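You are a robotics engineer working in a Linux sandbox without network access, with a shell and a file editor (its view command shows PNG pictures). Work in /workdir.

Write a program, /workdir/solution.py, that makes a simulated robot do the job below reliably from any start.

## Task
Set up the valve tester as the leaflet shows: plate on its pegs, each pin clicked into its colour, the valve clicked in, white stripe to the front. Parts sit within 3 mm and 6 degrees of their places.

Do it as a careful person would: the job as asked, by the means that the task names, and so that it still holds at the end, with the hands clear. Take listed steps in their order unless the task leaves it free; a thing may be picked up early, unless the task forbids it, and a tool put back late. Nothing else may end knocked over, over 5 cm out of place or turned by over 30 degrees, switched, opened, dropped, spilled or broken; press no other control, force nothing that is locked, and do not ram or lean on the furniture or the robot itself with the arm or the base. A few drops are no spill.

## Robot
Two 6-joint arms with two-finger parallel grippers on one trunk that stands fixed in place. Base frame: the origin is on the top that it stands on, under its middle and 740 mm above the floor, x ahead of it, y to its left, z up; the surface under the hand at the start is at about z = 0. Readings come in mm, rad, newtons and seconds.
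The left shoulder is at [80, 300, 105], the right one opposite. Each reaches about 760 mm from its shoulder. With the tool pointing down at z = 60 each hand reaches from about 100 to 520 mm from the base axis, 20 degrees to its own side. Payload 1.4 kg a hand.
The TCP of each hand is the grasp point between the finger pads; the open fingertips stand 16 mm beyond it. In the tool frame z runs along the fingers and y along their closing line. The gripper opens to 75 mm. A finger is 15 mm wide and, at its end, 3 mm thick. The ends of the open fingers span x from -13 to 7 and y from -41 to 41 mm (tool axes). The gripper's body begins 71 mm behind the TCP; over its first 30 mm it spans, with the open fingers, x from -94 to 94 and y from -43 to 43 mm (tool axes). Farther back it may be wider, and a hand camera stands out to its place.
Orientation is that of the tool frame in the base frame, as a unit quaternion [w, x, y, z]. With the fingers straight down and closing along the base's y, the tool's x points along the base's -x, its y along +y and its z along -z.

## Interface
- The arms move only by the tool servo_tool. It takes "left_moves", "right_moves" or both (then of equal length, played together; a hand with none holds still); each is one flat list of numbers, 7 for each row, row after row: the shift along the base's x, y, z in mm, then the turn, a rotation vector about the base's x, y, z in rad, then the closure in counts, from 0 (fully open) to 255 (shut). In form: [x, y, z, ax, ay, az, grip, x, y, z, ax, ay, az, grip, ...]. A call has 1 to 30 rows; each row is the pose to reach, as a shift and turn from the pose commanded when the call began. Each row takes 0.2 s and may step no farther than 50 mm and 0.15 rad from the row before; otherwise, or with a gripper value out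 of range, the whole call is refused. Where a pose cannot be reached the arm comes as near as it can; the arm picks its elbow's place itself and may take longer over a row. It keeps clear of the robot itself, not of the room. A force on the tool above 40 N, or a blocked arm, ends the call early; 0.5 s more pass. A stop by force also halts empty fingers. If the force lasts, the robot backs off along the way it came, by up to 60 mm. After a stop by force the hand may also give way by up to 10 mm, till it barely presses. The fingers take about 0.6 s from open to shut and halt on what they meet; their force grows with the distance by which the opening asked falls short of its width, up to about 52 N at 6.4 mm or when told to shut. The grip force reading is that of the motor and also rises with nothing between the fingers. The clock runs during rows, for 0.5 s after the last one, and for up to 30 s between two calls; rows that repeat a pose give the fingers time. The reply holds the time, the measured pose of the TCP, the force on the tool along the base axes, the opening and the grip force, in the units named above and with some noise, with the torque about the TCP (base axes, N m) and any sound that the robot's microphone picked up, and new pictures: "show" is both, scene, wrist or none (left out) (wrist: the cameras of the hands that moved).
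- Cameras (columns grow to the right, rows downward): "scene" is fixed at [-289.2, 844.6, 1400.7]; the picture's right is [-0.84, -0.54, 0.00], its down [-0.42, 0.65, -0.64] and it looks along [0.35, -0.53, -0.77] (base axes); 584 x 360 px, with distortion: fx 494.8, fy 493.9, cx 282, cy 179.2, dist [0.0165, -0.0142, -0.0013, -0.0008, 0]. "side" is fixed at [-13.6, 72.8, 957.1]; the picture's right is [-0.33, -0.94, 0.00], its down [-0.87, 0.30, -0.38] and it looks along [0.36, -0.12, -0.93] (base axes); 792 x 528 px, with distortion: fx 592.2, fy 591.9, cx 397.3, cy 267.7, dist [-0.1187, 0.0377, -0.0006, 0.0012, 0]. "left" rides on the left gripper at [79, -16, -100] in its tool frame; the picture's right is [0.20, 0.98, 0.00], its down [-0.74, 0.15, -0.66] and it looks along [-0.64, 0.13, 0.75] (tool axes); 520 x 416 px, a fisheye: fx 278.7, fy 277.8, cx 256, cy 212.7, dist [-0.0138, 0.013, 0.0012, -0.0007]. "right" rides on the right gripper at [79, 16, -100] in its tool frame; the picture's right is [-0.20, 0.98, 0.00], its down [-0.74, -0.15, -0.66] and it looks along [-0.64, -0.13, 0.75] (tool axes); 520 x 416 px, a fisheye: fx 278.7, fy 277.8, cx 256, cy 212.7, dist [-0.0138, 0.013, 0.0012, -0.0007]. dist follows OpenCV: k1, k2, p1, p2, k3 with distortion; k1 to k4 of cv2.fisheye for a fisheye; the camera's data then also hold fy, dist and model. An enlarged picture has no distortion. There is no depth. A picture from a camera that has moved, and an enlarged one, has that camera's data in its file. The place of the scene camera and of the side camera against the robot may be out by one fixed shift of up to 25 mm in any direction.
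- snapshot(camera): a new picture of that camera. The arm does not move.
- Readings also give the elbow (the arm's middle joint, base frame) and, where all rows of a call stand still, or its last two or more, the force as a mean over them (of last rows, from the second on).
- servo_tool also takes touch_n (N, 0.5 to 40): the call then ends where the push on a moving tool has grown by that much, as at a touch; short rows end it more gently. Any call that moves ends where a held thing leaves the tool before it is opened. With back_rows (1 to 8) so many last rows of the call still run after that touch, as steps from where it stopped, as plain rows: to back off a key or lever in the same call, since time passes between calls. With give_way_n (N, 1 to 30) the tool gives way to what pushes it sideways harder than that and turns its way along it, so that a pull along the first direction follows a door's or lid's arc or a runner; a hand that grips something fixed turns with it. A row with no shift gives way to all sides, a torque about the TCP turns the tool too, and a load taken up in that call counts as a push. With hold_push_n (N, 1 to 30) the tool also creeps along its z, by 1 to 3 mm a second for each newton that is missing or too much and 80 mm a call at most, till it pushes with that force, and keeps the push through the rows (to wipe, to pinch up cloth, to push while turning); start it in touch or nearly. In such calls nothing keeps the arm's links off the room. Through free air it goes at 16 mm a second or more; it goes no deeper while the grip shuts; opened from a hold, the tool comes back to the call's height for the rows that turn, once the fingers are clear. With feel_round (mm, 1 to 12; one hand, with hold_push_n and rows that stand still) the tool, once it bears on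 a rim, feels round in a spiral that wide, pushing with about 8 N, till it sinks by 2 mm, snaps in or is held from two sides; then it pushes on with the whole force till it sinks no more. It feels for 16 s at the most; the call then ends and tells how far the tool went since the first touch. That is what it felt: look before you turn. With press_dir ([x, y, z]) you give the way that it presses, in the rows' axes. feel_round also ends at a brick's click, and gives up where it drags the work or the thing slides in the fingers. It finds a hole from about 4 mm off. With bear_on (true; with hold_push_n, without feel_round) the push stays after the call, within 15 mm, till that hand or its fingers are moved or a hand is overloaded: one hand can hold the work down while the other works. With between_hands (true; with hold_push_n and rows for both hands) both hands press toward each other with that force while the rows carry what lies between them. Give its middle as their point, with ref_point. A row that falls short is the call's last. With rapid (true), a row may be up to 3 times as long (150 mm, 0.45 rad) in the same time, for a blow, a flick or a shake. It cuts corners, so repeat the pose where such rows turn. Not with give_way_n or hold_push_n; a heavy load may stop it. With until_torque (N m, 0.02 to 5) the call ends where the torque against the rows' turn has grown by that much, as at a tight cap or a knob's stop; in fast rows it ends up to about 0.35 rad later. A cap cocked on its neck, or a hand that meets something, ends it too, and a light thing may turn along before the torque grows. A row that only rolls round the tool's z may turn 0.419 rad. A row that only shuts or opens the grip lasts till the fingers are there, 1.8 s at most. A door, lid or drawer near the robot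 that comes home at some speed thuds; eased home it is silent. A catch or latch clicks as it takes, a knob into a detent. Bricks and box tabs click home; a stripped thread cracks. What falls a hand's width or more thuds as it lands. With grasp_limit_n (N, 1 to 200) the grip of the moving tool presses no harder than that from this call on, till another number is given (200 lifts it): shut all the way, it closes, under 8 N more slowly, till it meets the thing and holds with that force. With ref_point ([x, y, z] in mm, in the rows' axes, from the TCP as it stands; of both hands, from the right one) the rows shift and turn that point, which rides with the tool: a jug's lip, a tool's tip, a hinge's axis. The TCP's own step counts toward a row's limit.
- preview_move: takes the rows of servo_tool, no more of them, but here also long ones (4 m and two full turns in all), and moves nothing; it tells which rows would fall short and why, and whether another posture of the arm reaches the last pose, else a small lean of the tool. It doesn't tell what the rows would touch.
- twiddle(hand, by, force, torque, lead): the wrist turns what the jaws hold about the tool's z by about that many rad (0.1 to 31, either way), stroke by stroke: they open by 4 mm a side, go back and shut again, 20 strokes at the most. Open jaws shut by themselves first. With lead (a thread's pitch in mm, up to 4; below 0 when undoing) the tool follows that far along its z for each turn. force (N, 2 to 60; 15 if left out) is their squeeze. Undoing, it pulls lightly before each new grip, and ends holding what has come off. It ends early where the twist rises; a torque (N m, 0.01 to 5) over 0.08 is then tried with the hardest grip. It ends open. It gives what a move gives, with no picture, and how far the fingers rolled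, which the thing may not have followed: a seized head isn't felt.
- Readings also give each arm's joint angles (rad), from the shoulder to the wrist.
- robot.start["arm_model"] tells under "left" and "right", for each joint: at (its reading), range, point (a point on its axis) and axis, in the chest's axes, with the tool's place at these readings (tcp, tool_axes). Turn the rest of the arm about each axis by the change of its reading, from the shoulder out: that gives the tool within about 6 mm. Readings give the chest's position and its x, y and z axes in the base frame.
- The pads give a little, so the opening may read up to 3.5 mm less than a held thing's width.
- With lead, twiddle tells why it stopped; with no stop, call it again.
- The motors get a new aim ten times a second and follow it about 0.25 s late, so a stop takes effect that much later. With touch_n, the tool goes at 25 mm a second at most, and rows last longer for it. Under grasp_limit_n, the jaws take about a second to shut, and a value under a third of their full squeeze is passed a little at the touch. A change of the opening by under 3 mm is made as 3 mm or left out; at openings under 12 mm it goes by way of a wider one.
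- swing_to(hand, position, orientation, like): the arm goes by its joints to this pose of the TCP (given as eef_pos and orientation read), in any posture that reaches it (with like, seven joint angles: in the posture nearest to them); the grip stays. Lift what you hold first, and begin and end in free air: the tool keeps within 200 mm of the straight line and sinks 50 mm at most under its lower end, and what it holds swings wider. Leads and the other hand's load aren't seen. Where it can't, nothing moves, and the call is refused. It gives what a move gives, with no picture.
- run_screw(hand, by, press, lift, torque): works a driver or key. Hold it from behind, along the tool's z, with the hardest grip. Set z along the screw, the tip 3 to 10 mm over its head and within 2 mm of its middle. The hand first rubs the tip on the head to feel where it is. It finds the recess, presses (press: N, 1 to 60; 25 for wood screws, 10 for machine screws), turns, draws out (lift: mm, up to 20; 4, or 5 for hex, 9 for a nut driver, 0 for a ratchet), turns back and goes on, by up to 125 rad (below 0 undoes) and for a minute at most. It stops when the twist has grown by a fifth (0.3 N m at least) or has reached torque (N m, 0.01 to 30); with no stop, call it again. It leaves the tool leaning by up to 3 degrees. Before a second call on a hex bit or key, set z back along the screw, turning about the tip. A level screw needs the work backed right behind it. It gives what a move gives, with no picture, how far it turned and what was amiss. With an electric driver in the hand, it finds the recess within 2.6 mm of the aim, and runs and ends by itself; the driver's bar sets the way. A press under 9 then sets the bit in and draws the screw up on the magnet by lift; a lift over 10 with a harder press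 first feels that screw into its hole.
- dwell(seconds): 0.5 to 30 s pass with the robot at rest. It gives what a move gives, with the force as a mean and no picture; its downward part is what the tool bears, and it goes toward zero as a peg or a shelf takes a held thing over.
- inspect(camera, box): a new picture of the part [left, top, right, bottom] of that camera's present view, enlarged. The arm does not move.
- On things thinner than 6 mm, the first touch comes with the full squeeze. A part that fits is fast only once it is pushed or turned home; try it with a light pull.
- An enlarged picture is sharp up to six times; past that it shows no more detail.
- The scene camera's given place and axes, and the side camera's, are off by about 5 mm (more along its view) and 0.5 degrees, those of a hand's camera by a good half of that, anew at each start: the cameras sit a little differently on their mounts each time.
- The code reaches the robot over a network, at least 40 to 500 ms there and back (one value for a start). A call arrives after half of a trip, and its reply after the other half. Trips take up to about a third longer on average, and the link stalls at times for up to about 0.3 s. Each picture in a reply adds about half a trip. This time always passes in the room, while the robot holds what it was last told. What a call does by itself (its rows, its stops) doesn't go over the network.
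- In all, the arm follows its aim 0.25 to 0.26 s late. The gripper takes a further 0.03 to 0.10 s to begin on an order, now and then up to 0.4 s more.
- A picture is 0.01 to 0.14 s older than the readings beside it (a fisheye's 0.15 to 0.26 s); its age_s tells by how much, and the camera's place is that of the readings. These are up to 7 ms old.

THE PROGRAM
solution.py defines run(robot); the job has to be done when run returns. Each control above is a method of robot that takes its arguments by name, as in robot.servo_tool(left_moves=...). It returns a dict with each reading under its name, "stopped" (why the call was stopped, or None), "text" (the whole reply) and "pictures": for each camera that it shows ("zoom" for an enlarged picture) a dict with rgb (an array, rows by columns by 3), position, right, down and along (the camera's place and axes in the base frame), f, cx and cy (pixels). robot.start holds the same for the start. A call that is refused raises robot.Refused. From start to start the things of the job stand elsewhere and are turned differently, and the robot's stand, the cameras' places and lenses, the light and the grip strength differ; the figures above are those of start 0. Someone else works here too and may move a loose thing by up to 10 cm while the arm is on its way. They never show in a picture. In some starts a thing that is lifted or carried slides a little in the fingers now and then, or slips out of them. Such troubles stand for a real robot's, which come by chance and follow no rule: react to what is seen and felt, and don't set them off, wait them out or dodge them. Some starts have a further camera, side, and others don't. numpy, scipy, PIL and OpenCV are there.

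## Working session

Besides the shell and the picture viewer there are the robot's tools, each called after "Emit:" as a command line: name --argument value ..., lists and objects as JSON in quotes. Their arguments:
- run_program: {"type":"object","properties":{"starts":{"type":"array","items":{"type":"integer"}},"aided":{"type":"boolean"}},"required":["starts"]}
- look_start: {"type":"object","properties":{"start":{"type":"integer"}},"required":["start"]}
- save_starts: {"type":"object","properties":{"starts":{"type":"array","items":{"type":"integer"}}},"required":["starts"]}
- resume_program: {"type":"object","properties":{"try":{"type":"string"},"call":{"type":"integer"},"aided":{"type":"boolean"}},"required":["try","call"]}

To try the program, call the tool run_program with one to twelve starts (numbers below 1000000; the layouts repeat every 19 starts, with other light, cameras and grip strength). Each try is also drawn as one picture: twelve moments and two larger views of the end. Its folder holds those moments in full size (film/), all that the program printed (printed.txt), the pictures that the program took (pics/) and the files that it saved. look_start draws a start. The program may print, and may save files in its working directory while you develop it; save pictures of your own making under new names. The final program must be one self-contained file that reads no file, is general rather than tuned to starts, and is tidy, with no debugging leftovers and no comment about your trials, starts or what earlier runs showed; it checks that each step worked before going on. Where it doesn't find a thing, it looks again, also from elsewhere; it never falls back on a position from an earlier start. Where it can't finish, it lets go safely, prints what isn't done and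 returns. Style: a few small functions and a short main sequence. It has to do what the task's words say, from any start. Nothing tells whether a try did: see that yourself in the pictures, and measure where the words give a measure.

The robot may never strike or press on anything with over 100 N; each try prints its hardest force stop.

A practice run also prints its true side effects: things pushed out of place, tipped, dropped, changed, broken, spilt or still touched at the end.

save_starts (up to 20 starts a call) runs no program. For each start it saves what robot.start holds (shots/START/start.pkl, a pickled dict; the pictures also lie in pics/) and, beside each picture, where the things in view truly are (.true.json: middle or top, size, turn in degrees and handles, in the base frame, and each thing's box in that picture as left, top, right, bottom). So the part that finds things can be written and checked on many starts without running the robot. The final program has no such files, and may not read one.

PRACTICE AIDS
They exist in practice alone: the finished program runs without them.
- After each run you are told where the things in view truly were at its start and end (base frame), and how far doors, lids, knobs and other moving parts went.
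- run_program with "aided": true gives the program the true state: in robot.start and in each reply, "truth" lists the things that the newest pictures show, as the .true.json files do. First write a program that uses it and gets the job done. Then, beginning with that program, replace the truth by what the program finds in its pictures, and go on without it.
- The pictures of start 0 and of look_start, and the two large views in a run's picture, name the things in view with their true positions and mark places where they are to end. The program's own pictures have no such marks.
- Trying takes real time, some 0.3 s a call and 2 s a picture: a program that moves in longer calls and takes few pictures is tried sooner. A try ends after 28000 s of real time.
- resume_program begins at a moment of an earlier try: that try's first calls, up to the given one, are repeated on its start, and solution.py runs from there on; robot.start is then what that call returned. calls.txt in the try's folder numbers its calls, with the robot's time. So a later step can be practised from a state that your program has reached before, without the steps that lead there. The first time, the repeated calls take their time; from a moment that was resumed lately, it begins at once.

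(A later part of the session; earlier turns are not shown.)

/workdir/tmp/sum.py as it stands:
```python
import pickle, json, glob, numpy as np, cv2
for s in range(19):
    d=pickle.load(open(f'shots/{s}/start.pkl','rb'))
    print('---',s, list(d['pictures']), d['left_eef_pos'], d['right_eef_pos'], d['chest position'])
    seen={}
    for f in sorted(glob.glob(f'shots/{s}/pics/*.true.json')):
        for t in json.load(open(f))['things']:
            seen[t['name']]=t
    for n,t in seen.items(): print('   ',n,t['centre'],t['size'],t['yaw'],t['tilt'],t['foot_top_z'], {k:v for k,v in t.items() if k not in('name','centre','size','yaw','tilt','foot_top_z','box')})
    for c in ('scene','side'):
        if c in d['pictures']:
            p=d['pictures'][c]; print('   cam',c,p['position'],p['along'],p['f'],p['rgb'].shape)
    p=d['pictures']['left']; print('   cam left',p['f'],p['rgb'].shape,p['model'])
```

```bash
cd /workdir && cat src/60_bench.py src/70_plan.py
```

```text
# ---------------------------------------------------------------- the bench: what stands where, and moving about it

JACK_VIEWS = ((0, 42, 300, 18), (-45, 45, 230, 20), (-25, 50, 210, 25), (0, 25, 250, 22), (20, 50, 220, 28),
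              (40, 40, 240, 22))     # heading and elevation (degrees), distance, angle above the fingertips
REGIONS = ((30, 250), (10, -240), (20, 0), (-110, 130), (-110, -130), (30, 400), (30, -400))
LIFTS, TABLE = (0, 0.1, 0.2, 0.35, 0.55), prism(-50, BOARD, 2000)


class Bench:
    def __init__(self, robot):
        self.arms = Arm(robot, "left"), Arm(robot, "right")
        self.parts = [Plate(), *(Pin(colour) for colour in SLOTS), Valve()]
        self.tester, self.cups, self.done = None, [], []
        self.setbacks, self.chance = 0, np.random.default_rng(0)

    def other(self, arm):
        return self.arms[arm is self.arms[0]]

    def nearest_arms(self, point):
        return sorted(self.arms, key=lambda arm: length(point - arm.base))

    def whim(self, shape):
        """Chance that enters the choices after a setback, so that a new try is not the same try."""
        return self.chance.normal(size=shape) * 0.2 * min(self.setbacks, 3)

    def solids(self, leave_out=None):
        """All that stands about, but for the arms."""
        solids = [*self.arms[0].body, self.arms[1].body[0]]
        if self.tester is not None:
            solids += placed(self.tester, TESTER_SOLIDS + [LEAFLET_SOLID])
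        solids += [prism(0, BOARD + CUP_HEIGHT, 8, at=cup[:2]) for cup in self.cups]
        for part in self.parts:
            if part.pose is not None and part not in (leave_out, *(arm.load for arm in self.arms)):
                solids += placed(part.pose, part.solids)
        return solids

    def area(self, middle, reach):
        """A table of points on whatever is uppermost round a place: tester, board or table."""
        x, y = np.meshgrid(*np.add.outer(apply(inv(self.tester), middle)[:2], np.arange(-reach, reach, 2.0)))
        block_top = BLOCK_TOP + PLATE_THICK * (self.parts[0] in self.done)
        z = np.select([(abs(x) < 42) & (abs(y) < 95), (abs(x - 35) < 90) & (abs(y) < 125),
                       (abs(x - 32) < 140) & (abs(y) < 370)], [block_top, PANEL, BOARD])
        return apply(self.tester, np.stack([x, y, z - BLOCK_TOP], -1))

    def go(self, arm, goal):
        """Takes the hand straight up out of a tight place, swings it over, and brings it straight down into one."""
        arm.fix, balls, heights = None, arm.balls(arm.width()), np.arange(0, 121, 12)
        if arm.load:
            balls = np.r_[balls, np.c_[apply(arm.held, arm.load.balls[:, :3]), arm.load.balls[:, 3]]]
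        solids = [*self.solids(), *placed(self.other(arm).tool(), HAND_SPACE), TABLE]
        above = raised(np.array([arm.tool(), goal])[:, None], heights)
        freedom = np.minimum(clearance(above, balls, solids), 16) - 100 * (arm.margin(above) < 0.02) - heights / 30
        up, down = freedom.argmax(1)
        path = free_way(arm, np.array([above[0, up], above[1, down]]), balls, solids)
        if up:
            arm.line(above[0, up], 12)
        arm.follow(path)
        if down:
            arm.line(goal, 10)

    def find_tester(self):
        """Looks at the jacks from many sides with both hands, and calibrates the arms on them."""
        for arm in self.arms:
            arm.line(raised(arm.tool(), 25))
            self.go(arm, arm.park)
            arm.sight_fingers()
        sightings, guesses = {}, [np.array((x, y, BLOCK_TOP)) for x in (300, 380, 230) for y in (0, -110, 110)]
        for arm in self.arms:
            while self.tester is None:
                if not guesses:
                    raise Trouble("the tester is not to be seen")
                self.tester = self.sight_jacks(arm, guesses.pop(0), JACK_VIEWS[0], 170)[1]
            for manner in JACK_VIEWS:
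                if arm.tcp_seen is None:
                    arm.sight_fingers()
                view, seen = self.sight_jacks(arm, place(self.tester), manner, 105)
                if seen is not None:
                    sightings.setdefault(arm, []).append((view.joints, inv(view.camera) @ seen))
                    self.tester = calibrate(sightings, self.tester)
            self.go(arm, arm.park)
            if len(sightings.get(arm, [])) < 3:
                raise Trouble(f"the {arm.side} camera does not make out the jacks")

    def sight_jacks(self, arm, point, manner, radius):
        heading, elevation, distance, above = np.array(manner) * (-np.sign(arm.base[1]) * DEG, DEG, 1, DEG)
        station = arm.watching(point, heading_of(point - arm.base) + heading, elevation, distance, above)
        if arm.margin(station) > 0.04:
            self.go(arm, station)
            for _ in range(2):
                view = arm.look(point, radius)
                seen, count = find_jacks(view)
                if count >= 16:
                    return view, seen
                if count:
                    point, radius = place(seen), 120
        return None, None

    def watch(self, arm, point, elevation, distance, across=(), leave_out=None, booked=()):
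        """Takes the camera to where it has a free view of a point, crossing the lines from other cameras."""
        heading, tilt, far, above = every(HEADINGS, (-12, -6, 0, 8), (0.9, 1, 1.15, 1.35), (16, 24, 32))
        poses = arm.watching(point, heading, (elevation + tilt) * DEG, distance * far, above * DEG)
        solids = [*self.solids(), *booked, *placed(self.other(arm).tool(), HAND_SPACE), TABLE]
        liking = -abs(tilt) / 25 - 2 * abs(far - 1) - abs(above - 24) / 60 + self.whim(len(poses))
        for eye in across:
            liking += 2.5 * np.minimum(abs(np.sin(heading - heading_of(point - eye))), 0.9)
        liking += ramp(arm.margin(poses), 0, 0.3) - length(place(poses) - place(arm.tool())) / 500
        eyes, near = place(poses @ arm.mount())[:, None], point + brick((-4, 4), (-4, 4), (3,))
        liking += 3 * in_sight(eyes, near, self.solids(leave_out)).mean(1)
        for index in np.argsort(-liking):
            if arm.margin(poses[index]) > 0.06 and clearance(poses[index], arm.balls(75), solids) > 20:
                self.go(arm, poses[index])
                return arm.set_opening(75) if arm.grip else None
        raise Trouble(f"the {arm.side} camera has nowhere to look from")

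    def two_views(self, point, radius, elevation, distance, leave_out=None):
        arm, views = self.nearest_arms(point)[0], []
        self.park(self.other(arm))
        for _ in range(2):
            self.watch(arm, point, elevation, distance, [place(v.camera) for v in views], leave_out)
            views.append(arm.look(point, radius))
        return views

    def park(self, arm):
        if length(place(arm.tool()) - place(arm.park)) > 30:
            self.go(arm, arm.park)

    def spot(self, part, views, area, hints=()):
        """The part's likeliest pose in an area, as one view shows it and the other bears it out, and its score."""
        taken, found = [solid for one in self.done for solid in placed(one.pose, one.solids)], []
        for view, other in permutations(views):
            fits = [fit(part.shown(T), [view], T, part.spread(T), 100) for T in (*hints, *part.guesses(view, area))]
            fits = [(T, score) for T, score in fits if gaps(apply(T, (0, 0, part.height / 2)), taken) > 2]
            for T, score in sorted(fits, key=lambda one: -one[1])[:3]:
                found.append((T, 0.7 * score + 0.3 * fit(part.shown(T), [other], T, part.spread(T), 100)[1]))
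        return best(found)

    def note(self, views, area, parts):
        """Notes the cups that the views show in an area, and those of the parts that are not clearer elsewhere."""
        for part in parts:
            T, score = self.spot(part, views, area)
            same = part.pose is not None and T is not None and length(place(T) - place(part.pose)) < 10
            if score > max(part.least - 0.08, part.score - (0.2 if same else 0.05)):
                part.pose, part.score = T, score
                if isinstance(part, Pin) and T[2, 2] > 0.7:
                    self.note_cup(place(T))
        for view in views:
            for point in spots(view, white, area + CUP_HEIGHT * Z, 7, 10):
                cup, score = fit(CUP, [view], pose(point), UPRIGHT)
                if score > 0.62:
                    self.note_cup(place(cup))

    def note_cup(self, point):
        if point[2] < PANEL:
            self.cups = [cup for cup in self.cups if length(cup - point) > 14] + [point]

    def survey(self, region):
        middle = self.area(apply(self.tester, (*region, 0)), 2)[1, 1]
        views, area = self.two_views(middle, 180, 58, 310), self.area(middle, 150)
        if abs(region[1]) > 125:
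            area = np.where(area[..., 2:] < PANEL - 1, area, np.nan)
        self.note(views, area, [part for part in self.parts if part not in self.done])

    def study(self, part):
        """Looks closely where a part was last seen, and at what stands round it; tells whether it is there."""
        middle = apply(part.pose, (0, 0, part.middle))
        views = self.two_views(middle, part.size + 30, part.elevation + 27, 160 + 2 * part.size, part)
        area = self.area(middle, part.size + 25)
        T, score = self.spot(part, views, area, [part.pose])
        if score < part.least:
            part.pose, part.score = None, 0
            return False
        for view in views:      # each view is a few mm out; make them agree on the part
            seen, share = fit(part.shown(T), [view], T, np.multiply(part.spread(T), (1, 1, 1, 0, 0, 0)))
            view.camera = pose((place(T) - place(seen)) * (share > 0.35)) @ view.camera
        part.pose, part.score = T, score
        self.note(views, area, [one for one in self.parts if one is not part and one not in self.done])
        return True

    def find(self, part):
        """Finds a part, searching outwards from where it was last seen."""
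        last = apply(inv(self.tester), place(part.pose))[:2] if part.pose is not None else (30, 0)
        if part.pose is not None and self.study(part):
            return
        for region in sorted(REGIONS, key=lambda region: length(np.subtract(region, last))):
            self.survey(region)
            if part.pose is not None and self.study(part):
                return
        raise Trouble(f"the {part.name} is not to be seen")


def in_sight(eyes, points, solids):
    """Whether the lines from the eyes to the points are free."""
    lines = points[..., None, :] + (eyes - points)[..., None, :] * np.linspace(0.03, 0.9, 36)[:, None]**1.3
    return gaps(lines, solids).min(-1) > 1.5


def free_way(arm, ends, balls, solids):
    """A swing between two poses, lifted at the shoulder or by way of the parking place as the things about need."""
    (q0, q1), wanted, ways = arm.motor_angles(ends), min(20, clearance(ends, balls, solids).min() - 3), []
    for detour, lifts in product(([], [arm.motor_angles(arm.park)]), sorted(product(LIFTS, LIFTS), key=sum)):
        up0, up1 = ([q - lift * np.eye(6)[1]] if lift else [] for q, lift in zip((q0, q1), lifts))
        postures = [q0, *up0, *detour, *up1, q1]
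        path = np.vstack([arm.arc(a, b) for a, b in zip(postures, postures[1:])] + [ends[1:]])
        from_ends = length(place(path)[:, None] - place(ends)).min(1)
        room = clearance(path, balls, solids)
        ways.append(((room - np.minimum(wanted + 0.25 * from_ends, 20)).min() - 5 * len(detour), room.min(), path))
        if ways[-1][0] > -5 * len(detour):
            break
    _, room, path = max(ways, key=lambda way: way[0])
    if room < min(wanted, 0) - 3:
        raise Trouble(f"no free way for the {arm.side} arm")
    return path

# ---------------------------------------------------------------- choosing grips

LIFT = 30


def comfort(arm, poses, opening, solids, least_room=1):
    """How well the hand can come down to each pose, 3 at best; minus infinity where it cannot."""
    flat, balls = poses.reshape(-1, 4, 4), arm.balls(opening)
    margin = np.minimum(arm.margin(flat), arm.margin(raised(flat, LIFT)))
    lowest = flat[:, 2, 3] + (flat[:, 2, :3] @ balls[:, :3].T - balls[:, 3]).min(-1)
    room = np.where((margin > 0.07) & (lowest > np.minimum(flat[:, 2, 3] - FINGER_TIP, BOARD) - 1), 6.0, -np.inf)
    for height in (0, 8, 18, LIFT):
        free = room > least_room
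        room[free] = np.minimum(room[free], clearance(raised(flat[free], height), balls, solids))
    ease = np.where(room > least_room, room / 3 + ramp(margin, 0, 0.35), -np.inf)
    ease[room > least_room] -= 2 * ramp(clearance(flat[room > least_room], balls, arm.body), 55, 0)
    return ease.reshape(poses.shape[:-2])


def picking(bench, arm, part, least_room):
    """The grips in which the arm can take a part, and how well it gets there with the part in its camera's view."""
    grips, liking = part.grips(part.pose)
    solids = [(raised(middle, -5 * (middle[2, 3] + sizes[2] < part.pose[2, 3])), sizes)      # what bears it is no hindrance
              for middle, sizes in bench.solids(part)]
    liking = liking + comfort(arm, part.pose @ grips, part.opening, solids, least_room) + bench.whim(len(grips))
    possible = [index for index in np.flatnonzero(np.isfinite(liking)) if arm.reaches(part.pose @ grips[index])]
    eyes = place(raised(part.pose @ grips[possible], 15) @ arm.mount())
    seen = in_sight(eyes[:, None], apply(part.pose, np.outer((2, 12, 22), Z)) + 3 * Z, solids).mean(1)
    return grips[possible], liking[possible] + 2 * seen


def homing(bench, arm, part, grips):
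    """The part's possible goal poses, and for each grip how well each can be reached and watched."""
    goals, solids = bench.tester @ part.goal @ rot(Z, part.spins), bench.solids(part)
    tools = goals @ grips[:, None]
    ease = comfort(arm, tools, part.opening, solids) + bench.whim(len(goals))
    possible = np.isfinite(ease)
    eyes = place(raised(tools[possible], part.depth) @ arm.mount())
    steepness = unit(eyes - place(goals[0]))[:, 2]
    watched = (steepness < np.cos(32 * DEG)) & in_sight(eyes, place(goals[0]) + 3 * Z, solids)
    ease[possible] += np.where(watched, ramp(steepness, 0, 0.3), -np.inf)
    return goals, ease


def resting_places(bench, arm, part):
    """Free places on the board, first those where the part can best be taken in a grip that serves for its goal."""
    x, y, heading = every(np.arange(-80, 150, 25), np.sign(arm.base[1]) * np.arange(160, 350, 25), HEADINGS)
    rests, solids = part.resting(apply(bench.tester, np.c_[x, y, 0 * x]) * (1, 1, 0), heading), bench.solids(part)
    on_board = abs(apply(inv(bench.tester) @ rests, part.balls[:, :3])[..., :2] - (32, 0)) < (128, 358)
    rests = rests[on_board.all((1, 2)) & (clearance(rests, part.balls, solids) > 14)]
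    if not len(rests):
        return []
    grips, liking = part.grips(rests[0])
    liking = liking + homing(bench, arm, part, grips)[1].max(1)
    next_grips = grips[np.argsort(-liking)[:np.clip(np.isfinite(liking).sum(), 1, 12)]]
    liking = comfort(arm, rests[:, None] @ next_grips, part.opening + 14, solids).max(1).clip(-5)
    liking += bench.whim(len(rests)) - length(place(rests) - place(part.pose)) / 200
    return rests[np.argsort(-liking)[:300]]


def plan(bench, part):
    """The arm, its grip, and a place to lay the part down first if no grip serves for the goal as well."""
    hides_the_jacks = isinstance(part, Plate) and part.pose[2, 3] > PANEL
    for least_room in (2.5, 0.5, -2):
        choices = []
        for arm in bench.nearest_arms(place(part.pose)):
            grips, picks = picking(bench, arm, part, least_room)
            if len(grips):
                holds = inv(seated(inv(grips)))
                both = picks + homing(bench, arm, part, holds)[1].max(1)
                if np.isfinite(both).any() and not hides_the_jacks:
                    return arm, grips[both.argmax()], None
                choices.append((arm, grips, holds, picks))
        for arm, grips, holds, picks in choices:
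            for rest in resting_places(bench, arm, part):
                both = 2 * picks + comfort(arm, rest @ holds, part.opening, bench.solids(part))
                if np.isfinite(both).any() and arm.reaches(rest @ holds[both.argmax()]):
                    return arm, grips[both.argmax()], rest
    raise Trouble(f"no grip reaches the {part.name}")
```

```bash
cd /workdir && cat src/80_skills.py src/90_main.py; cat dev/harness.py
```

```text
# ---------------------------------------------------------------- handling

def pick(bench, arm, part, grip):
    """Comes down on a part, looking again on the way, grips it and lifts it."""
    bench.park(bench.other(arm))
    arm.set_opening(part.opening)
    bench.go(arm, raised(part.pose @ grip, LIFT + 8))
    for height in (LIFT - 4, 12):
        arm.settle(raised(part.pose @ grip, height))
        view = arm.look(apply(part.pose, (0, 0, part.middle)), part.size + 5)
        seen, score = fit(part.shown(part.pose), [view], part.pose, np.multiply(part.spread(part.pose), 0.6), 400)
        if score < part.faintest:
            raise Trouble(f"the {part.name} is not where it was")
        part.pose = seen
    arm.settle(part.pose @ grip)
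    arm.set_opening(0)
    arm.load, arm.held, part.origin = part, seated(inv(arm.tool()) @ part.pose), part.pose
    check_hold(arm)
    arm.line(raised(arm.tool(), LIFT + 8), 6)
    check_hold(arm)


def check_hold(arm):
    if not 1.5 < arm.width() < arm.load.thickness + 0.5:
        part, arm.load = arm.load, None
        arm.set_opening(part.opening)
        raise Trouble(f"the {part.name} is not between the fingers")


def let_go(arm):
    part, arm.load = arm.load, None
    part.pose = arm.tool() @ arm.held
    arm.set_opening(arm.width() + part.opening - part.thickness + 2)
    arm.line(raised(arm.tool(), LIFT + 8), 6)


def lay_down(bench, arm, rest):
    tool = rest @ inv(arm.held)
    bench.go(arm, raised(tool, LIFT))
    check_hold(arm)
    arm.lower(raised(tool, -2))
    let_go(arm)


def look_at_goal(arm, part):
    return arm.look(place(part.target) + (part.height + part.depth) / 2 * Z, part.size + 12)


def take_bearings(bench, arm, part):
    """A view of the part's place and what is over it; unless it is too flat, the landmarks there put the arm's pose right."""
    view = look_at_goal(arm, part)
    if arm.fix is None or unit(place(view.camera) - place(part.target))[2] > np.sin(13 * DEG):
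        seen = part.tester_in(view, bench.tester, 6 if arm.fix is None else 1.5)
        if seen is not None:
            fix = bench.tester @ inv(seen)
            arm.fix, view.camera = fix if arm.fix is None else fix @ arm.fix, fix @ view.camera
    if arm.fix is None:
        raise Trouble(f"the {arm.side} camera does not make out the place of the {part.name}")
    return view


def measure(bench, arm, part):
    """Sees where the held part is, which may have slid in the fingers; returns its shift and turn from its goal."""
    check_hold(arm)
    views = [take_bearings(bench, one, part) for one in (bench.other(arm), arm)[:part.cameras]]
    shape = [(apply(arm.held, corners), paint) for corners, paint in part.exposed]
    seen, score = best(fit(shape, views, arm.tool(), np.multiply(part.in_hand, scale), 600) for scale in (0.4, 1))
    if score < 0.25:
        raise Trouble(f"the {part.name} is not to be made out in the fingers")
    part.pose = seen @ arm.held
    arm.held = inv(arm.tool()) @ part.pose
    return change(part.target, part.pose)


def line_up(bench, arm, part):
    """Brings the held part to just over its holes."""
    hover = raised(part.target, part.depth + 3)
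    for _ in range(6):
        arm.lower(hover @ inv(arm.held))
        off = measure(bench, arm, part)
        aside = length(off[:2]) + part.size * abs(off[5]) * (len(part.spins) == 1)
        if aside < 1.2 and length(off[3:5]) < 2 * DEG or off[2] < part.depth - 4:
            return
        arm.hop(pose(0.3 * off[:3] * (1, 1, 0)) @ hover @ inv(arm.held))


def bring_over(bench, arm, part):
    """Sets the other hand's camera to watch the part's place, and carries the part there."""
    goals, ease = homing(bench, arm, part, inv(arm.held)[None])
    if ease.max() == -np.inf:
        raise Trouble(f"the {part.name} cannot reach its place in this grip")
    part.target, watcher = goals[ease.argmax()], bench.other(arm)
    low, high = raised(part.target @ inv(arm.held), np.array([0, part.depth + 45]))
    bench.watch(watcher, place(part.target), part.elevation, 220 + part.size, [place(low @ arm.mount())], part,
                placed(low, HAND_SPACE) + placed(high, HAND_SPACE))
    take_bearings(bench, watcher, part)
    bench.go(arm, high)
    if part.cameras == 2:
        take_bearings(bench, arm, part)
    arm.lower(raised(low, part.depth + 12))
    measure(bench, arm, part)


def insert(bench, arm, part):
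    """Guides the held part into its holes and lets go of it there. A hand that comes from above pushes it home."""
    bring_over(bench, arm, part)
    arm.snapped = False
    for _ in range(4):
        line_up(bench, arm, part)
        if arm.lower(raised(part.target, part.depth - 7) @ inv(arm.held)) < 3:
            arm.lower(raised(part.target, part.seat) @ inv(arm.held))
            if arm.tool()[2, 2] < -np.cos(52 * DEG):
                arm.push(part.pushes)
            if arm.snapped or measure(bench, arm, part)[2] < part.stands:
                return let_go(arm)
        arm.line(raised(part.target, part.depth + 15) @ inv(arm.held), 4)
    raise Trouble(f"the {part.name} does not find its way in")


def in_place(bench, arm, part):
    """Looks whether the part is home now that it is let go; a click is half of the proof."""
    views = [look_at_goal(one, part) for one in (bench.other(arm), arm)[:part.cameras]]
    spread = 1.5, 1.5, 2, 0.02, 0.02, 0.03
    part.pose, score = best(fit(part.shown(T), views, T, spread) for T in raised(part.target, np.array([0, 5])))
    off = change(part.target, part.pose)
    return score > 0.3 and length(off[:2]) < 2.8 + arm.snapped and off[2] < 1.5 + 2 * arm.snapped and length(off[3:]) < 5.5 * DEG


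def back_off(bench, put_back):
    """Takes a held part back over where it came from, or puts it down there, and draws the other hand away."""
    for arm in bench.arms:
        if arm.width() < 1.5:
            arm.load = None
        with suppress(Trouble):
            if arm.load or arm.tool()[2, 3] < 140:
                arm.line(raised(arm.tool(), LIFT), 6)
    for arm in sorted(bench.arms, key=lambda arm: arm.load is not None):
        with suppress(Trouble):
            if arm.load and put_back:
                lay_down(bench, arm, arm.load.origin)
            bench.go(arm, raised(arm.load.origin, LIFT + 8) @ inv(arm.held) if arm.load else arm.park)


def advance(bench, part):
    """Takes a part to its place, or first to where it can be gripped better; tells whether it is home."""
    arm = next((arm for arm in bench.arms if arm.load), None)
    if arm is None:
        bench.find(part)
        arm, grip, rest = plan(bench, part)
        pick(bench, arm, part, grip)
        if rest is not None:
            lay_down(bench, arm, rest)
            return False
    insert(bench, arm, part)
    return in_place(bench, arm, part)


def install(bench, part):
    """Gets a part into its place, beginning anew where a step does not work."""
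    bench.setbacks = 0
    for _ in range(16):
        try:
            if advance(bench, part):
                return bench.done.append(part)
        except Trouble as trouble:
            print(f"Setback: {trouble}.")
            bench.setbacks += 1
            back_off(bench, put_back=bench.setbacks % 3 == 0)
    raise Trouble(f"the {part.name} will not go into its place")


def run(robot):
    bench = Bench(robot)
    try:
        bench.find_tester()
        for region in REGIONS[:2]:
            bench.survey(region)
        for part in bench.parts:
            install(bench, part)
    except Trouble as trouble:
        print(f"Stopped: {trouble}. Not in place:", ", ".join(p.name for p in bench.parts if p not in bench.done))
    back_off(bench, put_back=True)

import pickle as _pk, time as _time, traceback as _tb, sys as _sys
np.set_printoptions(precision=1, suppress=True, linewidth=200)
_f = open('out.txt', 'w'); _N = [0, 0]; _S = {}
D6 = np.array([1, 1, 1, 57.3, 57.3, 57.3])
def P(*a):
    print(f"[{_N[0]} {Arm.latest['time']:.0f}s]" if Arm.latest else '', *a, file=_f, flush=True)
def _overlay(v, items):
    im = np.nan_to_num(v.rgb).astype(np.uint8)[..., ::-1].copy()
    for j, (shape, T) in enumerate(items):
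        eye = apply(inv(T), v.camera[:3, 3])
        for corners, _ in shape:
            for u in np.clip(v.project(apply(T, outline(corners, eye)[0])), -1000, 2000):
                cv2.circle(im, (int(u[0] * 16), int(u[1] * 16)), 14, [(255, 0, 255), (0, 255, 0)][j % 2], -1, cv2.LINE_AA, 4)
    return im
def _wrap(owner, name, after=None, before=None):
    get = (lambda: owner[name]) if isinstance(owner, dict) else (lambda: getattr(owner, name))
    try: f = get()
    except (KeyError, AttributeError): return
    def g(*a, **k):
        if before: before(*a, **k)
        t = _time.process_time(); r = f(*a, **k); _S['cpu'] = _time.process_time() - t
        if after: after(r, *a, **k)
        return r
    owner.__setitem__(name, g) if isinstance(owner, dict) else setattr(owner, name, g)
class _Robot:
    def __init__(self, r): self._r, self.start, self.Refused = r, r.start, r.Refused
    def __getattr__(self, name):
        f = getattr(self._r, name)
        def g(**k):
            r = f(**k); _N[0] += 1
            if name == 'servo_tool':
                side = 'left' if 'left_moves' in k else 'right'; m = np.reshape(k[side + '_moves'], (-1, 7))
                opts = {a: b for a, b in k.items() if not a.endswith('moves')}
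                extra = {a[-30:]: b for a, b in r.items() if a not in self.start and b is not None and 'stops so' not in a and 'mean force' not in a and 'joints allow' not in a}
                if opts or r['stopped'] or extra or _S.get('loud') or m[-1, 6] != _S.get(side):
                    print(f"   [{_N[0]} {r['time']:.0f}s] {side[0]} n{len(m)}", m[-1, :3], opts or '', 'pos', np.array(r[side + '_eef_pos']), 'F', np.array(r[side + '_ft_force']),
                          'w', r[side + '_gripper_width'], r['stopped'] or '', extra or '', file=_f, flush=True)
                _S[side] = m[-1, 6]
            return r
        return g
def _looked(v, arm, point, radius):
    _N[1] += 1; v.n = _N[1]; v.side = arm.side; v.width = arm.width(); v.given = v.camera.copy()
    d = dict(v.__dict__); d['rgb'] = cv2.imencode('.png', v.rgb.astype(np.uint8))[1]; _pk.dump(d, open(f'v{v.n:03}.pkl', 'wb'))
def _caller(n):
    f = _sys._getframe(n)
    while f.f_code.co_name.startswith('<') or f.f_code.co_name == 'best': f = f.f_back
    return f.f_code.co_name
def _fitted(r, shape, views, start, spread, trials=0):
    caller = _caller(3)
    if caller == 'sight_fingers':
        P('  fingers', views[0].side, views[0].n, f'{r[1]:.2f}', place(inv(start) @ r[0])); cv2.imwrite(f'o{views[0].n:03}.jpg', _overlay(views[0], [(shape, r[0])])); return
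    if caller in ('spot', 'guesses', 'note', 'study'): return
    if caller == 'tester_in' and r[1] <= getattr(views[0], 'top', 0): return
    if caller == 'tester_in': views[0].top = r[1]; start = _S['bench'].tester
    _pk.dump(dict(caller=caller, views=[(v.n, v.camera) for v in views], start=start, spread=spread, result=r, part=_S.get('part'), held=[a.held for a in _S['bench'].arms if a.load]), _log); _log.flush()
    if caller == 'tester_in': views[0].reg = f'{views[0].side[0]}{views[0].n} {r[1]:.2f} {change(start, r[0])[:3]}'; views[0].lm = shape, r[0]; return
    key = views[0].n
    if _S.get('key') == key and r[1] <= _S['score']: return
    P(f'  fit {caller}', [getattr(v, 'reg', v.n) for v in views] if _S.get('key') != key else 'better', f'{r[1]:.2f}', 'moved', change(start, r[0]) * D6)
    _S.update(key=key, score=r[1])
    for v in views: cv2.imwrite(f'o{v.n:03}.jpg', _overlay(v, [(shape, r[0])] + ([(v.lm[0], _S['bench'].tester)] if hasattr(v, 'lm') else [])))
def _spotted(r, b, part, views, area, hints=()):
    T, sc = r
    if sc > 0.33 and (hints or _caller(4) == 'survey' or part.pose is None or length(place(T) - place(part.pose)) > 8):
        P(f'  {"STUDY" if hints else "seen"} {part.name} v{views[0].n} {sc:.2f}', place(T), 'z-axis', (T[:3, 2] * 100).round(), f'hd {np.degrees(heading_of(T[:, 0] if T[2, 2] > .7 else T[:, 2])):.0f}')
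    if hints and T is not None:
        for v in views: cv2.imwrite(f'o{v.n:03}.jpg', _overlay(v, [(part.shown(T), T)] + [(CUP[1:], pose(c)) for c in b.cups]))
def _planned(r, bench, part):
    t = part.pose @ r[1]
    P(f'plan {part.name} {_S["cpu"]:.1f}s', r[0].side, 'tool z', (t[:3, 2] * 100).round(), 'x', (t[:3, 0] * 100).round(), 'grip', place(r[1]), 'rest', None if r[2] is None else place(r[2]))
_log = open('fits.pkl', 'wb'); _G = globals(); _fit = fit
_wrap(Arm, 'push', lambda *a: _S.update(loud=0), lambda *a: _S.update(loud=0)); _wrap(Arm, 'lower', lambda r, a, g: r < 1.3 or P('     blocked at', change(g, a.tool())[:3]))
_wrap(Arm, 'look', _looked); _wrap(_G, 'fit', _fitted); fit.__wrapped__ = _fit; _wrap(Bench, 'spot', _spotted); _wrap(_G, 'plan', _planned)
_wrap(_G, 'measure', lambda r, *a, **k: P('     off', r * D6))
_wrap(_G, 'install', None, lambda b, p: (_S.update(part=p.name, bench=b), P('=====', p.name)))
for _n in ('pick', 'insert', 'lay_down', 'let_go', 'line_up', 'back_off'): _wrap(_G, _n, None, lambda *a, _n=_n, **k: P('--', _n))
_wrap(_G, 'in_place', lambda r, b, a, p: P('inserted' if r else 'NOT HOME', 'snap' * a.snapped, change(p.target, p.pose) * D6))
_wrap(Arm, 'can_play', lambda r, a, s: r or P('     preview refuses', _caller(3)))
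_wrap(Plate, 'tester_in', lambda r, p, v, t, reach: r is None or P('  jacks', v.n, change(t, r) * D6))
_wrap(Bench, 'survey', lambda r, b, region: P('survey', region, f'{_S["cpu"]:.1f}s cups', [tuple(c[:2].round().astype(int).tolist()) for c in b.cups]))
_wrap(Bench, 'find_tester', lambda r, b: (P('tester', place(b.tester), np.degrees(heading_of(b.tester[:, 0])).round(1)), _pk.dump(dict(T=b.tester, errors=[a.errors for a in b.arms]), open('cal.pkl', 'wb'))))
def _dump(name):
    b = _S.get('bench')
    if b: _pk.dump(dict(tester=b.tester, cups=b.cups, poses=[p.pose for p in b.parts], targets=[p.target for p in b.parts], done=[b.parts.index(p) for p in b.done], go=_S.get('go'),
                        arms=[dict(errors=a.errors, fix=a.fix, held=a.held, load=a.load and b.parts.index(a.load)) for a in b.arms],
                        latest={k: v for k, v in Arm.latest.items() if k != 'pictures'}), open(f'{name}{_N[0]}.pkl', 'wb'))
_wrap(Bench, 'go', None, lambda b, a, g: _S.update(go=(a.side, g), bench=b)); _wrap(_G, 'plan', None, lambda *a: _dump('plan'))
Trouble.__init__ = lambda self, *a: (Exception.__init__(self, *a), P('TROUBLE', *a), _dump('trouble'))[0]
_install = install
def install(b, p):
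    _bo = _G['back_off']
    def bo(b, put_back):
        if b.setbacks > 4: raise KeyError
        return _bo(b, put_back)
    _G['back_off'] = bo
    try: return _install(b, p)
    except KeyError:
        P('GAVE UP', p.name); _bo(b, True)
        if p.name == 'plate': raise Trouble('plate')
        if p.pose is None: p.pose = pose((0, 0, 2000))
        b.done.append(p)
    finally: _G['back_off'] = _bo
_run = run
def run(robot):
    _pk.dump({k: v for k, v in robot.start.items()}, open('start.pkl', 'wb'))
    try: _run(_Robot(robot))
    except Trouble: pass
    except Exception: P('CRASH', _tb.format_exc())
    P('end; pictures', _N[1], 'cpu', round(_time.process_time()))
```

```bash
cd /workdir && cat dev/tools.py dev/sum.py dev/fake.py tmp/u4.py tmp/u6.py; ls runs | tail -15; python dev/sum.py 020 | cut -c1-220 | head -120
```

```text
import glob,pickle,sys,os
sys.path.insert(0,'/workdir/tmp')
from mont import mont
exec(''.join(open(f).read() for f in sorted(glob.glob('/workdir/src/*.py'))))
np.set_printoptions(precision=2, suppress=True, linewidth=170)
def unpack(d):
    v=View.__new__(View); v.__dict__.update(d); v.rgb=v.rgb.astype(np.float32); return v
def load(f): return unpack(pickle.load(open(f,'rb')))
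def ortho(v,T,x0,x1,y0,y1,s,step=10,gain=1):
    u,w=np.meshgrid(np.arange(x0,x1,1/s),np.arange(y0,y1,1/s))
    im=np.nan_to_num(v.sample(apply(T,np.stack([u,w,0*u],-1)))[0])
    im=np.clip(im*gain,0,255).astype(np.uint8)[...,::-1].copy(); o=im.copy()
    for x in range(int(np.ceil(x0/step))*step,int(x1),step):
        cv2.line(o,(int((x-x0)*s),0),(int((x-x0)*s),9999),(255,255,255),1); cv2.putText(im,str(x),(int((x-x0)*s)+1,10),0,.35,(0,255,255))
    for y in range(int(np.ceil(y0/step))*step,int(y1),step):
        cv2.line(o,(0,int((y-y0)*s)),(9999,int((y-y0)*s)),(255,255,255),1); cv2.putText(im,str(y),(0,int((y-y0)*s)-2),0,.35,(0,255,255))
    return cv2.addWeighted(im,.7,o,.3,0)
def plane(o,a,b):
    T=np.eye(4); T[:3,0]=a; T[:3,1]=b; T[:3,2]=np.cross(a,b); T[:3,3]=o; return T
def runs(pat): return sorted(glob.glob('/workdir/runs/'+pat), key=lambda s:(s.split('/')[-1][:3], int(s.split('start')[-1])))
class Rb: pass
def cal(d):
    c=pickle.load(open(d+'/cal.pkl','rb')); rb=Rb(); rb.start=pickle.load(open(d+'/start.pkl','rb'))
    arms={s:Arm(rb,s) for s in ('left','right')}
    for a,e in zip(arms.values(),c['errors']): a.errors=e
    tr={t['name']:t for t in rb.start['truth']}
    return arms,c,tr
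def reload(d,name,arms):
    v=load(f'{d}/{name}.pkl'); a=arms[v.side]; v.tool=a.true_pose(a.joints(v.reading)); v.camera=v.tool@a.mount(); return v
def overlay(v,items,crop=None,gain=1,size=None):
    im=np.clip(np.nan_to_num(v.rgb)*gain,0,255).astype(np.uint8)[...,::-1].copy(); k=1; o=np.zeros(2)
    if crop is not None:
        c=v.project(np.array(crop[0],float)); r=crop[1]*v.f/np.linalg.norm(v.camera[:3,3]-crop[0]); size=size or 520; k=size/2/r; o=c-r
        im=cv2.warpAffine(im,np.array([[k,0,-o[0]*k],[0,k,-o[1]*k]]),(size,size),flags=cv2.INTER_CUBIC)
    for j,(shape,T) in enumerate(items):
        eye=apply(inv(T),v.camera[:3,3])
        for corners,_ in shape:
            p,out=outline(corners,eye)
            for u in (v.project(apply(T,p))-o)*k: cv2.circle(im,(int(u[0]*16),int(u[1]*16)),16,[(255,0,255),(0,255,0),(255,255,0)][j%3],-1,cv2.LINE_AA,4)
    return im
def true_pose(T,tr,name):
    tc=np.array(tr['card valve tester']['centre']); t=tr[name]
    return T@pose(np.array(t['centre'])-(tc[0]-35,tc[1],BLOCK_TOP),Z*(t['yaw']+90)*DEG)
def tune(build,params,cases,steps,rounds=3):
    """cases: [views,T,spread]; coordinate search on the fit score"""
    params=dict(params)
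    def total(p,upd=False):
        s=0
        for c in cases:
            T,sc=fit(build(p,*c[3:]),c[0],c[1],c[2],1.5); s+=sc
            if upd: c[1]=T
        return s/len(cases)
    for r in range(rounds):
        total(params,True)
        for k,st in steps.items():
            ds=np.array([-2,-1,0,1,2])*st/1.6**r
            sc=np.array([total({**params,k:params[k]+d}) for d in ds]); w=np.exp((sc-sc.max())/(.25*np.ptp(sc)+1e-9)); params[k]=round(float(params[k]+w@ds/w.sum()),2)
        print(params,round(total(params),3),flush=True)
    return params

def state(d,name):
    s=pickle.load(open(f'{d}/{name}.pkl','rb')); rb=Rb(); rb.start=pickle.load(open(d+'/start.pkl','rb')); b=Bench(rb)
    b.tester,b.cups,b.done=s['tester'],s['cups'],[b.parts[i] for i in s['done']]
    for p,T,G in zip(b.parts,s['poses'],s['targets']): p.pose,p.target=T,G
    for a,e in zip(b.arms,s['arms']): a.errors,a.fix,a.held,a.load=e['errors'],e.get('fix'),e['held'],None if e['load'] is None else b.parts[e['load']]
    Arm.latest=s['latest']; return b,s
def view(d,n):
    v=View.__new__(View); v.__dict__.update(pickle.load(open(f'{d}/v{n:03}.pkl','rb'))); v.rgb=cv2.imdecode(v.rgb,1).astype(np.float32); v.painted={}; return v
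def fits(d):
    f=open(d+'/fits.pkl','rb'); out=[]
    while True:
        try: out.append(pickle.load(f))
        except EOFError: return out
import sys,glob,re
for d in sorted(glob.glob('/workdir/runs/'+sys.argv[1]+'*'),key=lambda s:int(s.split('start')[-1])):
    n=int(d.split('start')[-1]); s=f'{n}(L{n%19}):'
    try: L=open(d+'/out.txt').read().split('\n')
    except FileNotFoundError: print(s,'none'); continue
    for l in L:
        c=re.match(r'\s*\[(\d+)',l); c=c.group(1) if c else ''
        if '=====' in l: s+=' |'+l.split('===== ')[1][:3]
        elif '-- lay_down' in l: s+=' lay'
        elif 'TROUBLE' in l: s+=f' !{c}:'+l.split('TROUBLE ')[1].replace('the ','')[:42]
        elif 'GAVE UP' in l or 'CRASH' in l: s+=' '+l.split('] ')[1][:7]
        elif 'heard' in l and 'snap' not in l: s+=f' <{c}:'+l.split("'heard': ")[1][:-1]+'>'
        elif 'inserted' in l: s+=' ok'
        elif 'NOT HOME' in l: s+=' nh'
        elif 'blocked at' in l and float(l.split()[-1].strip('[]') or l.split()[-2])>4.5: s+=' b'
        elif 'end;' in l: s+=' '+l.replace('end; pictures','pics')
    print(s)
# dry run of the planner on the true layouts
exec(open('/workdir/dev/tools.py').read())
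import time
def make(tx,ty):
    rb=Rb(); rb.start=pickle.load(open('/workdir/shots/0/start.pkl','rb')); b=Bench(rb)
    for a in b.arms:
        a.at=a.park; a.tool=lambda a=a: a.at; a.follow=lambda path,a=a: setattr(a,'at',path[-1]); a.width=lambda a=a: 12 if a.load else 21; a.can_play=lambda s: True; a.set_opening=lambda w: None
    b.tester=pose((tx-37,ty,BLOCK_TOP))
    cups=dict(green=(-70,-180),red=(-70,-230),black=(-70,-280),yellow=(-20,-205),blue=(-20,-255))
    b.cups=[np.array((tx+x,ty+y,31.)) for x,y in cups.values()]
    for p in b.parts[1:6]: x,y=cups[p.name.split()[0]]; p.pose=pose((tx+x,ty+y,31))
    b.parts[0].pose=pose((tx-5,ty+262,11),Z*np.random.rand()*6.3); b.parts[6].pose=pose((tx+60,ty-225,27),Z*25*DEG)
    return b
def desc(a,t): return f'[t{np.degrees(np.arccos(-t[2,2]))*np.sign(-t[2,0]):.0f} h{np.degrees(heading_of(-t[:,0] if abs(t[2,0])<.9 else t[:,2])):.0f} m{a.margin(t):.2f}]'
def lie(b,p,rng):
    cup=place(p.pose)
    while True:
        T=lying(cup*(1,1,0)+17*Z,rng.random()*6.28)@pose((0,rng.choice((-1,1))*(14+rng.exponential(2)),-rng.uniform(-10,26)))
        if clearance(T,p.balls,b.solids(p))>-.5: p.pose=T; return
def solve(b,p,show=True):
    s=p.name[:4]; n=0; t0=time.time()
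    try:
        for k in range(4):
            a,g,rest=plan(b,p); w=b.other(a); b.park(w); b.go(a,raised(p.pose@g,LIFT+8)); g=inv(seated(inv(g))); a.load,a.held=p,inv(g)
            s+=f' {a.side[0]}{desc(a,p.pose@g)}'; n+=1
            if rest is None:
                goals,e=homing(b,a,p,g[None]); p.target=goals[e.argmax()]; low,high=raised(p.target@g,np.array([0,p.depth+45]))
                b.watch(w,place(p.target),p.elevation,220+p.size,[place(low@a.mount())],p,placed(low,HAND_SPACE)+placed(high,HAND_SPACE)); b.go(a,high)
                v=place(w.at@w.mount())-place(p.target); u=place(low@a.mount())-place(p.target); cr=abs(np.sin(heading_of(v)-heading_of(u)))
                vis=in_sight(place(w.at@w.mount()),place(p.target)+2*Z,b.solids(p))
                s+=f'->{desc(a,low)} watch d{length(v):.0f} e{np.degrees(np.arcsin(v[2]/length(v))):.0f} x{cr:.2f}{"" if vis else " HIDDEN"}'; p.pose=p.target; a.load=None
                if cr<.7 or not vis: n+=5
                break
            b.go(a,raised(rest@g,LIFT)); a.load=None
            s+=f' al{apply(g,(0,0,11))[2]:.0f} rest{apply(inv(b.tester),place(rest))[:2].round()}'; p.pose=rest
        else: s+=' LOOP'; n=9
    except Trouble as e: s+=f' FAIL {e}'; n=9
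    if n>=9: pickle.dump(dict(tester=b.tester,cups=b.cups,poses=[q.pose for q in b.parts],k=b.parts.index(p)),open(f'/workdir/tmp/fail_{int(b.tester[0,3])}_{int(b.tester[1,3])}_{p.name[:3]}.pkl','wb'))
    if n>=9: p.pose=b.tester@p.goal
    for a in b.arms: a.load=None
    b.done.append(p)
    if show or n>2: print(place(b.tester)[:2],s,f'{time.time()-t0:.0f}s',flush=True)
    return n
if __name__=='__main__':
    rng=np.random.default_rng(int(sys.argv[2])); N=[]
    for ty in (-75,-25,25,75):
        b=make(int(sys.argv[1]),ty)
        for i in rng.choice(5,3,replace=False): lie(b,b.parts[1+i],rng)
        N.append([solve(b,p,False) for p in b.parts])
    print(N)
exec(open('/workdir/dev/tools.py').read())
parts={p.name:p for p in [Plate(),*(Pin(c) for c in SLOTS),Valve()]}
rng=np.random.default_rng(0); N=[]
for d in runs('019*'):
    pl=sorted(glob.glob(d+'/plan*.pkl'),key=lambda s:int(s.split('plan')[-1][:-4])); b,s=state(d,os.path.basename(pl[-1])[:-4])
    cups=[prism(0, BOARD + CUP_HEIGHT, 8, at=cup[:2]) for cup in b.cups]
    for f in fits(d):
        if f['caller']!='pick': continue
        p=parts[f['part']]; T=f['start']; lie=T[2,2]<.7
        if not lie and f['result'][1]>.4: continue
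        v=view(d,f['views'][0][0]); v.camera=f['views'][0][1]
        vis=in_sight(place(v.camera),apply(T,p.balls[:,:3])+3*Z,cups).mean()
        out=f"{d[-3:]} v{v.n} {p.name[:5]} lie {int(lie)} vis {vis:.2f} old {f['result'][1]:.2f}"
        if lie:
            sh=[(p.shape[0][0],p.shiny),p.shape[1]]; r=fit(sh,[v],T,f['spread'],400); out+=f' glossy {r[1]:.2f} d{length(change(r[0],f["result"][0])[:3]):.1f}'
            nul=[fit(p.shape,[v],pose(o)@T,f['spread'],400)[1] for o in ((16,0,0),(0,16,0),(-16,0,0),(0,-16,0))]; out+=' null '+str(np.round(nul,2))
        print(out)
exec(open('/workdir/dev/fake.py').read().split("if __name__")[0])
for d,n,k in (('runs/019_start134','trouble526',4),('runs/019_start145','plan314',5),('runs/019_start143','plan111',1),('runs/019_start144','trouble748',5),('runs/019_start144','plan'+sorted(int(os.path.basename(f)[4:-4]) for f in glob.glob('runs/019_start144/plan*'))[4].__str__(),4)):
    b,s=state(d,n); p=b.parts[k]
    for a in b.arms:
        a.at=a.park; a.tool=lambda a=a: a.at; a.follow=lambda path,a=a: setattr(a,'at',path[-1]); a.width=lambda a=a: 12 if a.load else 21; a.can_play=lambda s: True; a.set_opening=lambda w: None
    solve(b,p)
019_start140
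019_start142
019_start143
019_start144
019_start145
020_start152
020_start153
020_start154
020_start159
020_start162
020_start163
020_start164
020_start166
020_start168
020_start169
152(L0): |pla ok |blu ok |red lay nh ok |yel ok |gre !378:right arm stopped: stopped in row 1 (right lay ok |bla ok |val ok [630 916s] pics 137 cpu 118
153(L1): |pla !57:plate is not where it was ok |blu lay nh ok |red ok |yel lay nh ok |gre lay nh ok |bla ok |val ok [790 1385s] pics 179 cpu 161
154(L2): |pla ok |blu !95:blue pin is not where it was !113:blue pin is not where it was !131:blue pin is not where it was lay nh ok |red ok |yel ok |gre lay nh ok |bla nh ok |val ok [679 1235s] pics 163 cpu 150
159(L7): |pla ok |blu ok |red b ok |yel lay b nh ok |gre ok |bla ok |val ok [682 873s] pics 150 cpu 111
162(L10): |pla ok |blu lay nh !209:blue pin is not where it was ok |red lay !295:a move of right arm was refused: row 1 ste !300:red pin cannot reach its place in this gri !304:red pin cannot reach its place in this gri 
163(L11): |pla ok |blu ok |red ok |yel ok |gre lay nh ok |bla lay nh ok |val ok [555 933s] pics 144 cpu 122
164(L12): |pla !55:plate is not where it was ok |blu nh ok |red ok |yel ok |gre ok |bla lay nh ok |val ok [686 924s] pics 154 cpu 127
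166(L14): |pla ok |blu ok |red ok |yel ok |gre lay !512:green pin is not where it was lay nh ok |bla b b b b !993:black pin does not find its way in b !1027:right arm stopped: stopped in row 3 (right lay nh !1258:black p
168(L16): |pla ok |blu ok |red ok |yel lay nh ok |gre ok |bla nh ok |val ok [525 868s] pics 136 cpu 112
169(L17): |pla ok |blu lay nh ok |red b ok |yel ok |gre lay nh ok |bla ok |val ok [586 903s] pics 153 cpu 127
```

```bash
cd /workdir && grep -n "===== green" runs/020_start152/out.txt; awk '/===== green/,/===== black/' runs/020_start152/out.txt | cut -c1-230 | head -60; sed -n 360,382p runs/020_start152/calls.txt | cut -c1-260
```

```text
155:[350 549s] ===== green pin
[350 549s] ===== green pin
   [353 560s] r n3 [0. 0. 0.]  pos [ 248.9 -225.8  131.5] F [-0.4  1.4  0.6] w 74.7  
[356 564s]   STUDY green pin v90 0.81 [ 275.  -209.9   16.8] z-axis [-59.  81.  -0.] hd 126
[356 564s] plan green pin 0.3s right tool z [ 42. -34. -84.] x [ 65. -53.  54.] grip [-11.7   2.   24.3] rest None
[356 564s] -- pick
   [357 570s] r n3 [0. 0. 0.]  pos [ 289.3 -231.3  127. ] F [-1.8  0.9 -1.6] w 20.7  
[362 578s]   fit pick [92] 0.84 moved [ 1.   2.6  0.   0.   0.  -0.2]
[366 582s]   fit pick [93] 0.84 moved [-0.3  0.1 -0.2 -0.  -0.  -0. ]
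   [378 597s] r n3 [0. 0. 0.]  pos [ 256.6 -193.2   27. ] F [-2.2 -2.6 -0.1] w 11.1 stopped in row 1 (right hand): the force on the tool passed its limit at 40 N (the readings are from after the stop); the commanded pose is now th
[378 597s] TROUBLE the right arm stopped: stopped in row 1 (right hand): the force on the tool passed its limit at 40 N (the readings are from after the stop); the commanded pose is now the measured one
[378 597s] -- back_off
   [384 612s] r n3 [0. 0. 0.]  pos [ 262.  -234.6  120.7] F [1.5 0.4 0.5] w 74.7  
[387 617s]   STUDY green pin v94 0.81 [ 271.3 -233.9   17. ] z-axis [88. 48. -0.] hd 29
[390 617s]      preview refuses reaches
[396 617s]      preview refuses reaches
[397 617s]      preview refuses reaches
[400 617s]      preview refuses reaches
[410 617s]      preview refuses reaches
[411 617s]      preview refuses reaches
[414 617s]      preview refuses reaches
[423 617s]      preview refuses reaches
[424 617s]      preview refuses reaches
[425 617s]      preview refuses reaches
[432 617s]      preview refuses reaches
[433 617s] plan green pin 4.8s right tool z [  -0.   -0. -100.] x [-88. -48.   0.] grip [-11.   0. -12.] rest [ 239.1 -214.    17. ]
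[433 617s] -- pick
   [434 634s] r n3 [0. 0. 0.]  pos [ 253.7 -205.3  124.7] F [-0.2  0.  -1. ] w 20.7  
[438 641s]   fit pick [96] 0.81 moved [ 0.1  0.1  0.2  0.  -0.  -0. ]
[441 644s]   fit pick [97] 0.78 moved [-0.4  0.1  0.2  0.  -0.   0.1]
   [444 649s] r n3 [0. 0. 0.]  pos [ 261.  -235.4   27.7] F [-1.5 -1.6  3.2] w 3.0  
[445 651s] -- lay_down
[457 670s]      blocked at [ 0.6 -0.1  2.4]
[457 670s] -- let_go
   [458 671s] r n3 [0. 0. 0.]  pos [ 251.7 -223.3   27.2] F [-0.8  0.2  1.7] w 14.1  
   [461 680s] r n3 [0. 0. 0.]  pos [ 237.  -243.4  114.6] F [ 0.5  0.3 -2.4] w 75.1  
[464 684s]   STUDY green pin v98 0.87 [ 240.6 -217.4   17.4] z-axis [-70.  71.  -0.] hd 134
[471 684s] plan green pin 1.0s right tool z [ 38. -39. -84.] x [ 59. -60.  54.] grip [-11.7   0.   28.6] rest None
[471 684s] -- pick
   [472 691s] r n3 [0. 0. 0.]  pos [ 239.1 -224.8  134.8] F [0.2 1.2 1.5] w 20.7  
[479 708s]   fit pick [100] 0.85 moved [1.5 1.1 0.2 0.  0.  0.7]
[482 711s]   fit pick [101] 0.86 moved [-0.5  0.1  0.1  0.   0.  -0. ]
   [487 717s] r n3 [0. 0. 0.]  pos [ 222.5 -194.3   25. ] F [-0.4  0.2  5.8] w 10.7  
[488 720s] -- insert
[498 738s]   fit measure ['l104 0.99 [-0.3  0.9  0.1]', 'r105 0.99 [-1.2  0.6 -0. ]'] 0.55 moved [ 0.1 -1.7 -0.7 -2.1  0.3 -0.1]
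[498 738s]   fit measure better 0.59 moved [-0.2 -3.2 -0.2  0.2 -0.1 -0.1]
[498 738s]      off [ 0.6 -3.2 29.8  0.2  0.   0.2]
[498 738s] -- line_up
[502 742s]   fit measure ['l106 0.95 [-0.6  0.3  0.4]', 'r107 0.99 [-0.1  1.1 -0.3]'] 0.61 moved [ 0.  -0.  -0.1  0.7 -0.2 -0. ]
[502 742s]   fit measure better 0.69 moved [-0.6 -2.1 -1.   4.1 -1.2  0. ]
[502 742s]      off [ 0.1 -0.5 21.3  4.  -1.3 -0.3]
[507 747s]   fit measure ['l108 0.81 [ 0.7 -0.4 -0.5]', 'r109 0.88 [ 0.7  0.9 -0.2]'] 0.61 moved [-0.  -0.1 -0.4 -0.3  0.1  0. ]
[507 747s]   fit measure better 0.62 moved [-0.  -0.1 -0.4 -0.3  0.2  0. ]
[507 747s]      off [-0.5 -0.3 16.8 -0.3  0.4 -0. ]
   [515 757s] r n5 [-16.2 -13.4 -18.7]  pos [344.6 -73.4 126.6] F [-1.5  0.7 16.3] w 10.7  {'heard': 'snap'}
[516 759s] -- let_go
   [517 761s] r n3 [0. 0. 0.]  pos [346.  -71.1 131.4] F [1.  0.4 0.8] w 21.8  
[520 763s]   fit in_place [110, 111] 0.54 moved [ 0.6  0.1 -1.  -0.1  0.3  0. ]
[520 763s] inserted snap [ 0.6  0.1 -1.  -0.1  0.3  0. ]
[520 763s] ===== black pin
360 577.2 s servo_tool
361 578.2 s servo_tool
362 578.4 s inspect
363 580.0 s servo_tool
364 581.3 s servo_tool
365 582.4 s servo_tool
366 582.6 s inspect
367 584.0 s servo_tool
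368 585.3 s servo_tool
369 586.4 s servo_tool
370 587.4 s servo_tool
371 588.5 s servo_tool
372 589.6 s servo_tool
373 590.6 s servo_tool
374 591.7 s servo_tool
375 594.0 s servo_tool
376 595.0 s servo_tool
377 596.1 s servo_tool
378 597.0 s servo_tool
379 599.1 s servo_tool
380 600.2 s servo_tool
381 601.5 s servo_tool
382 607.6 s servo_tool
```

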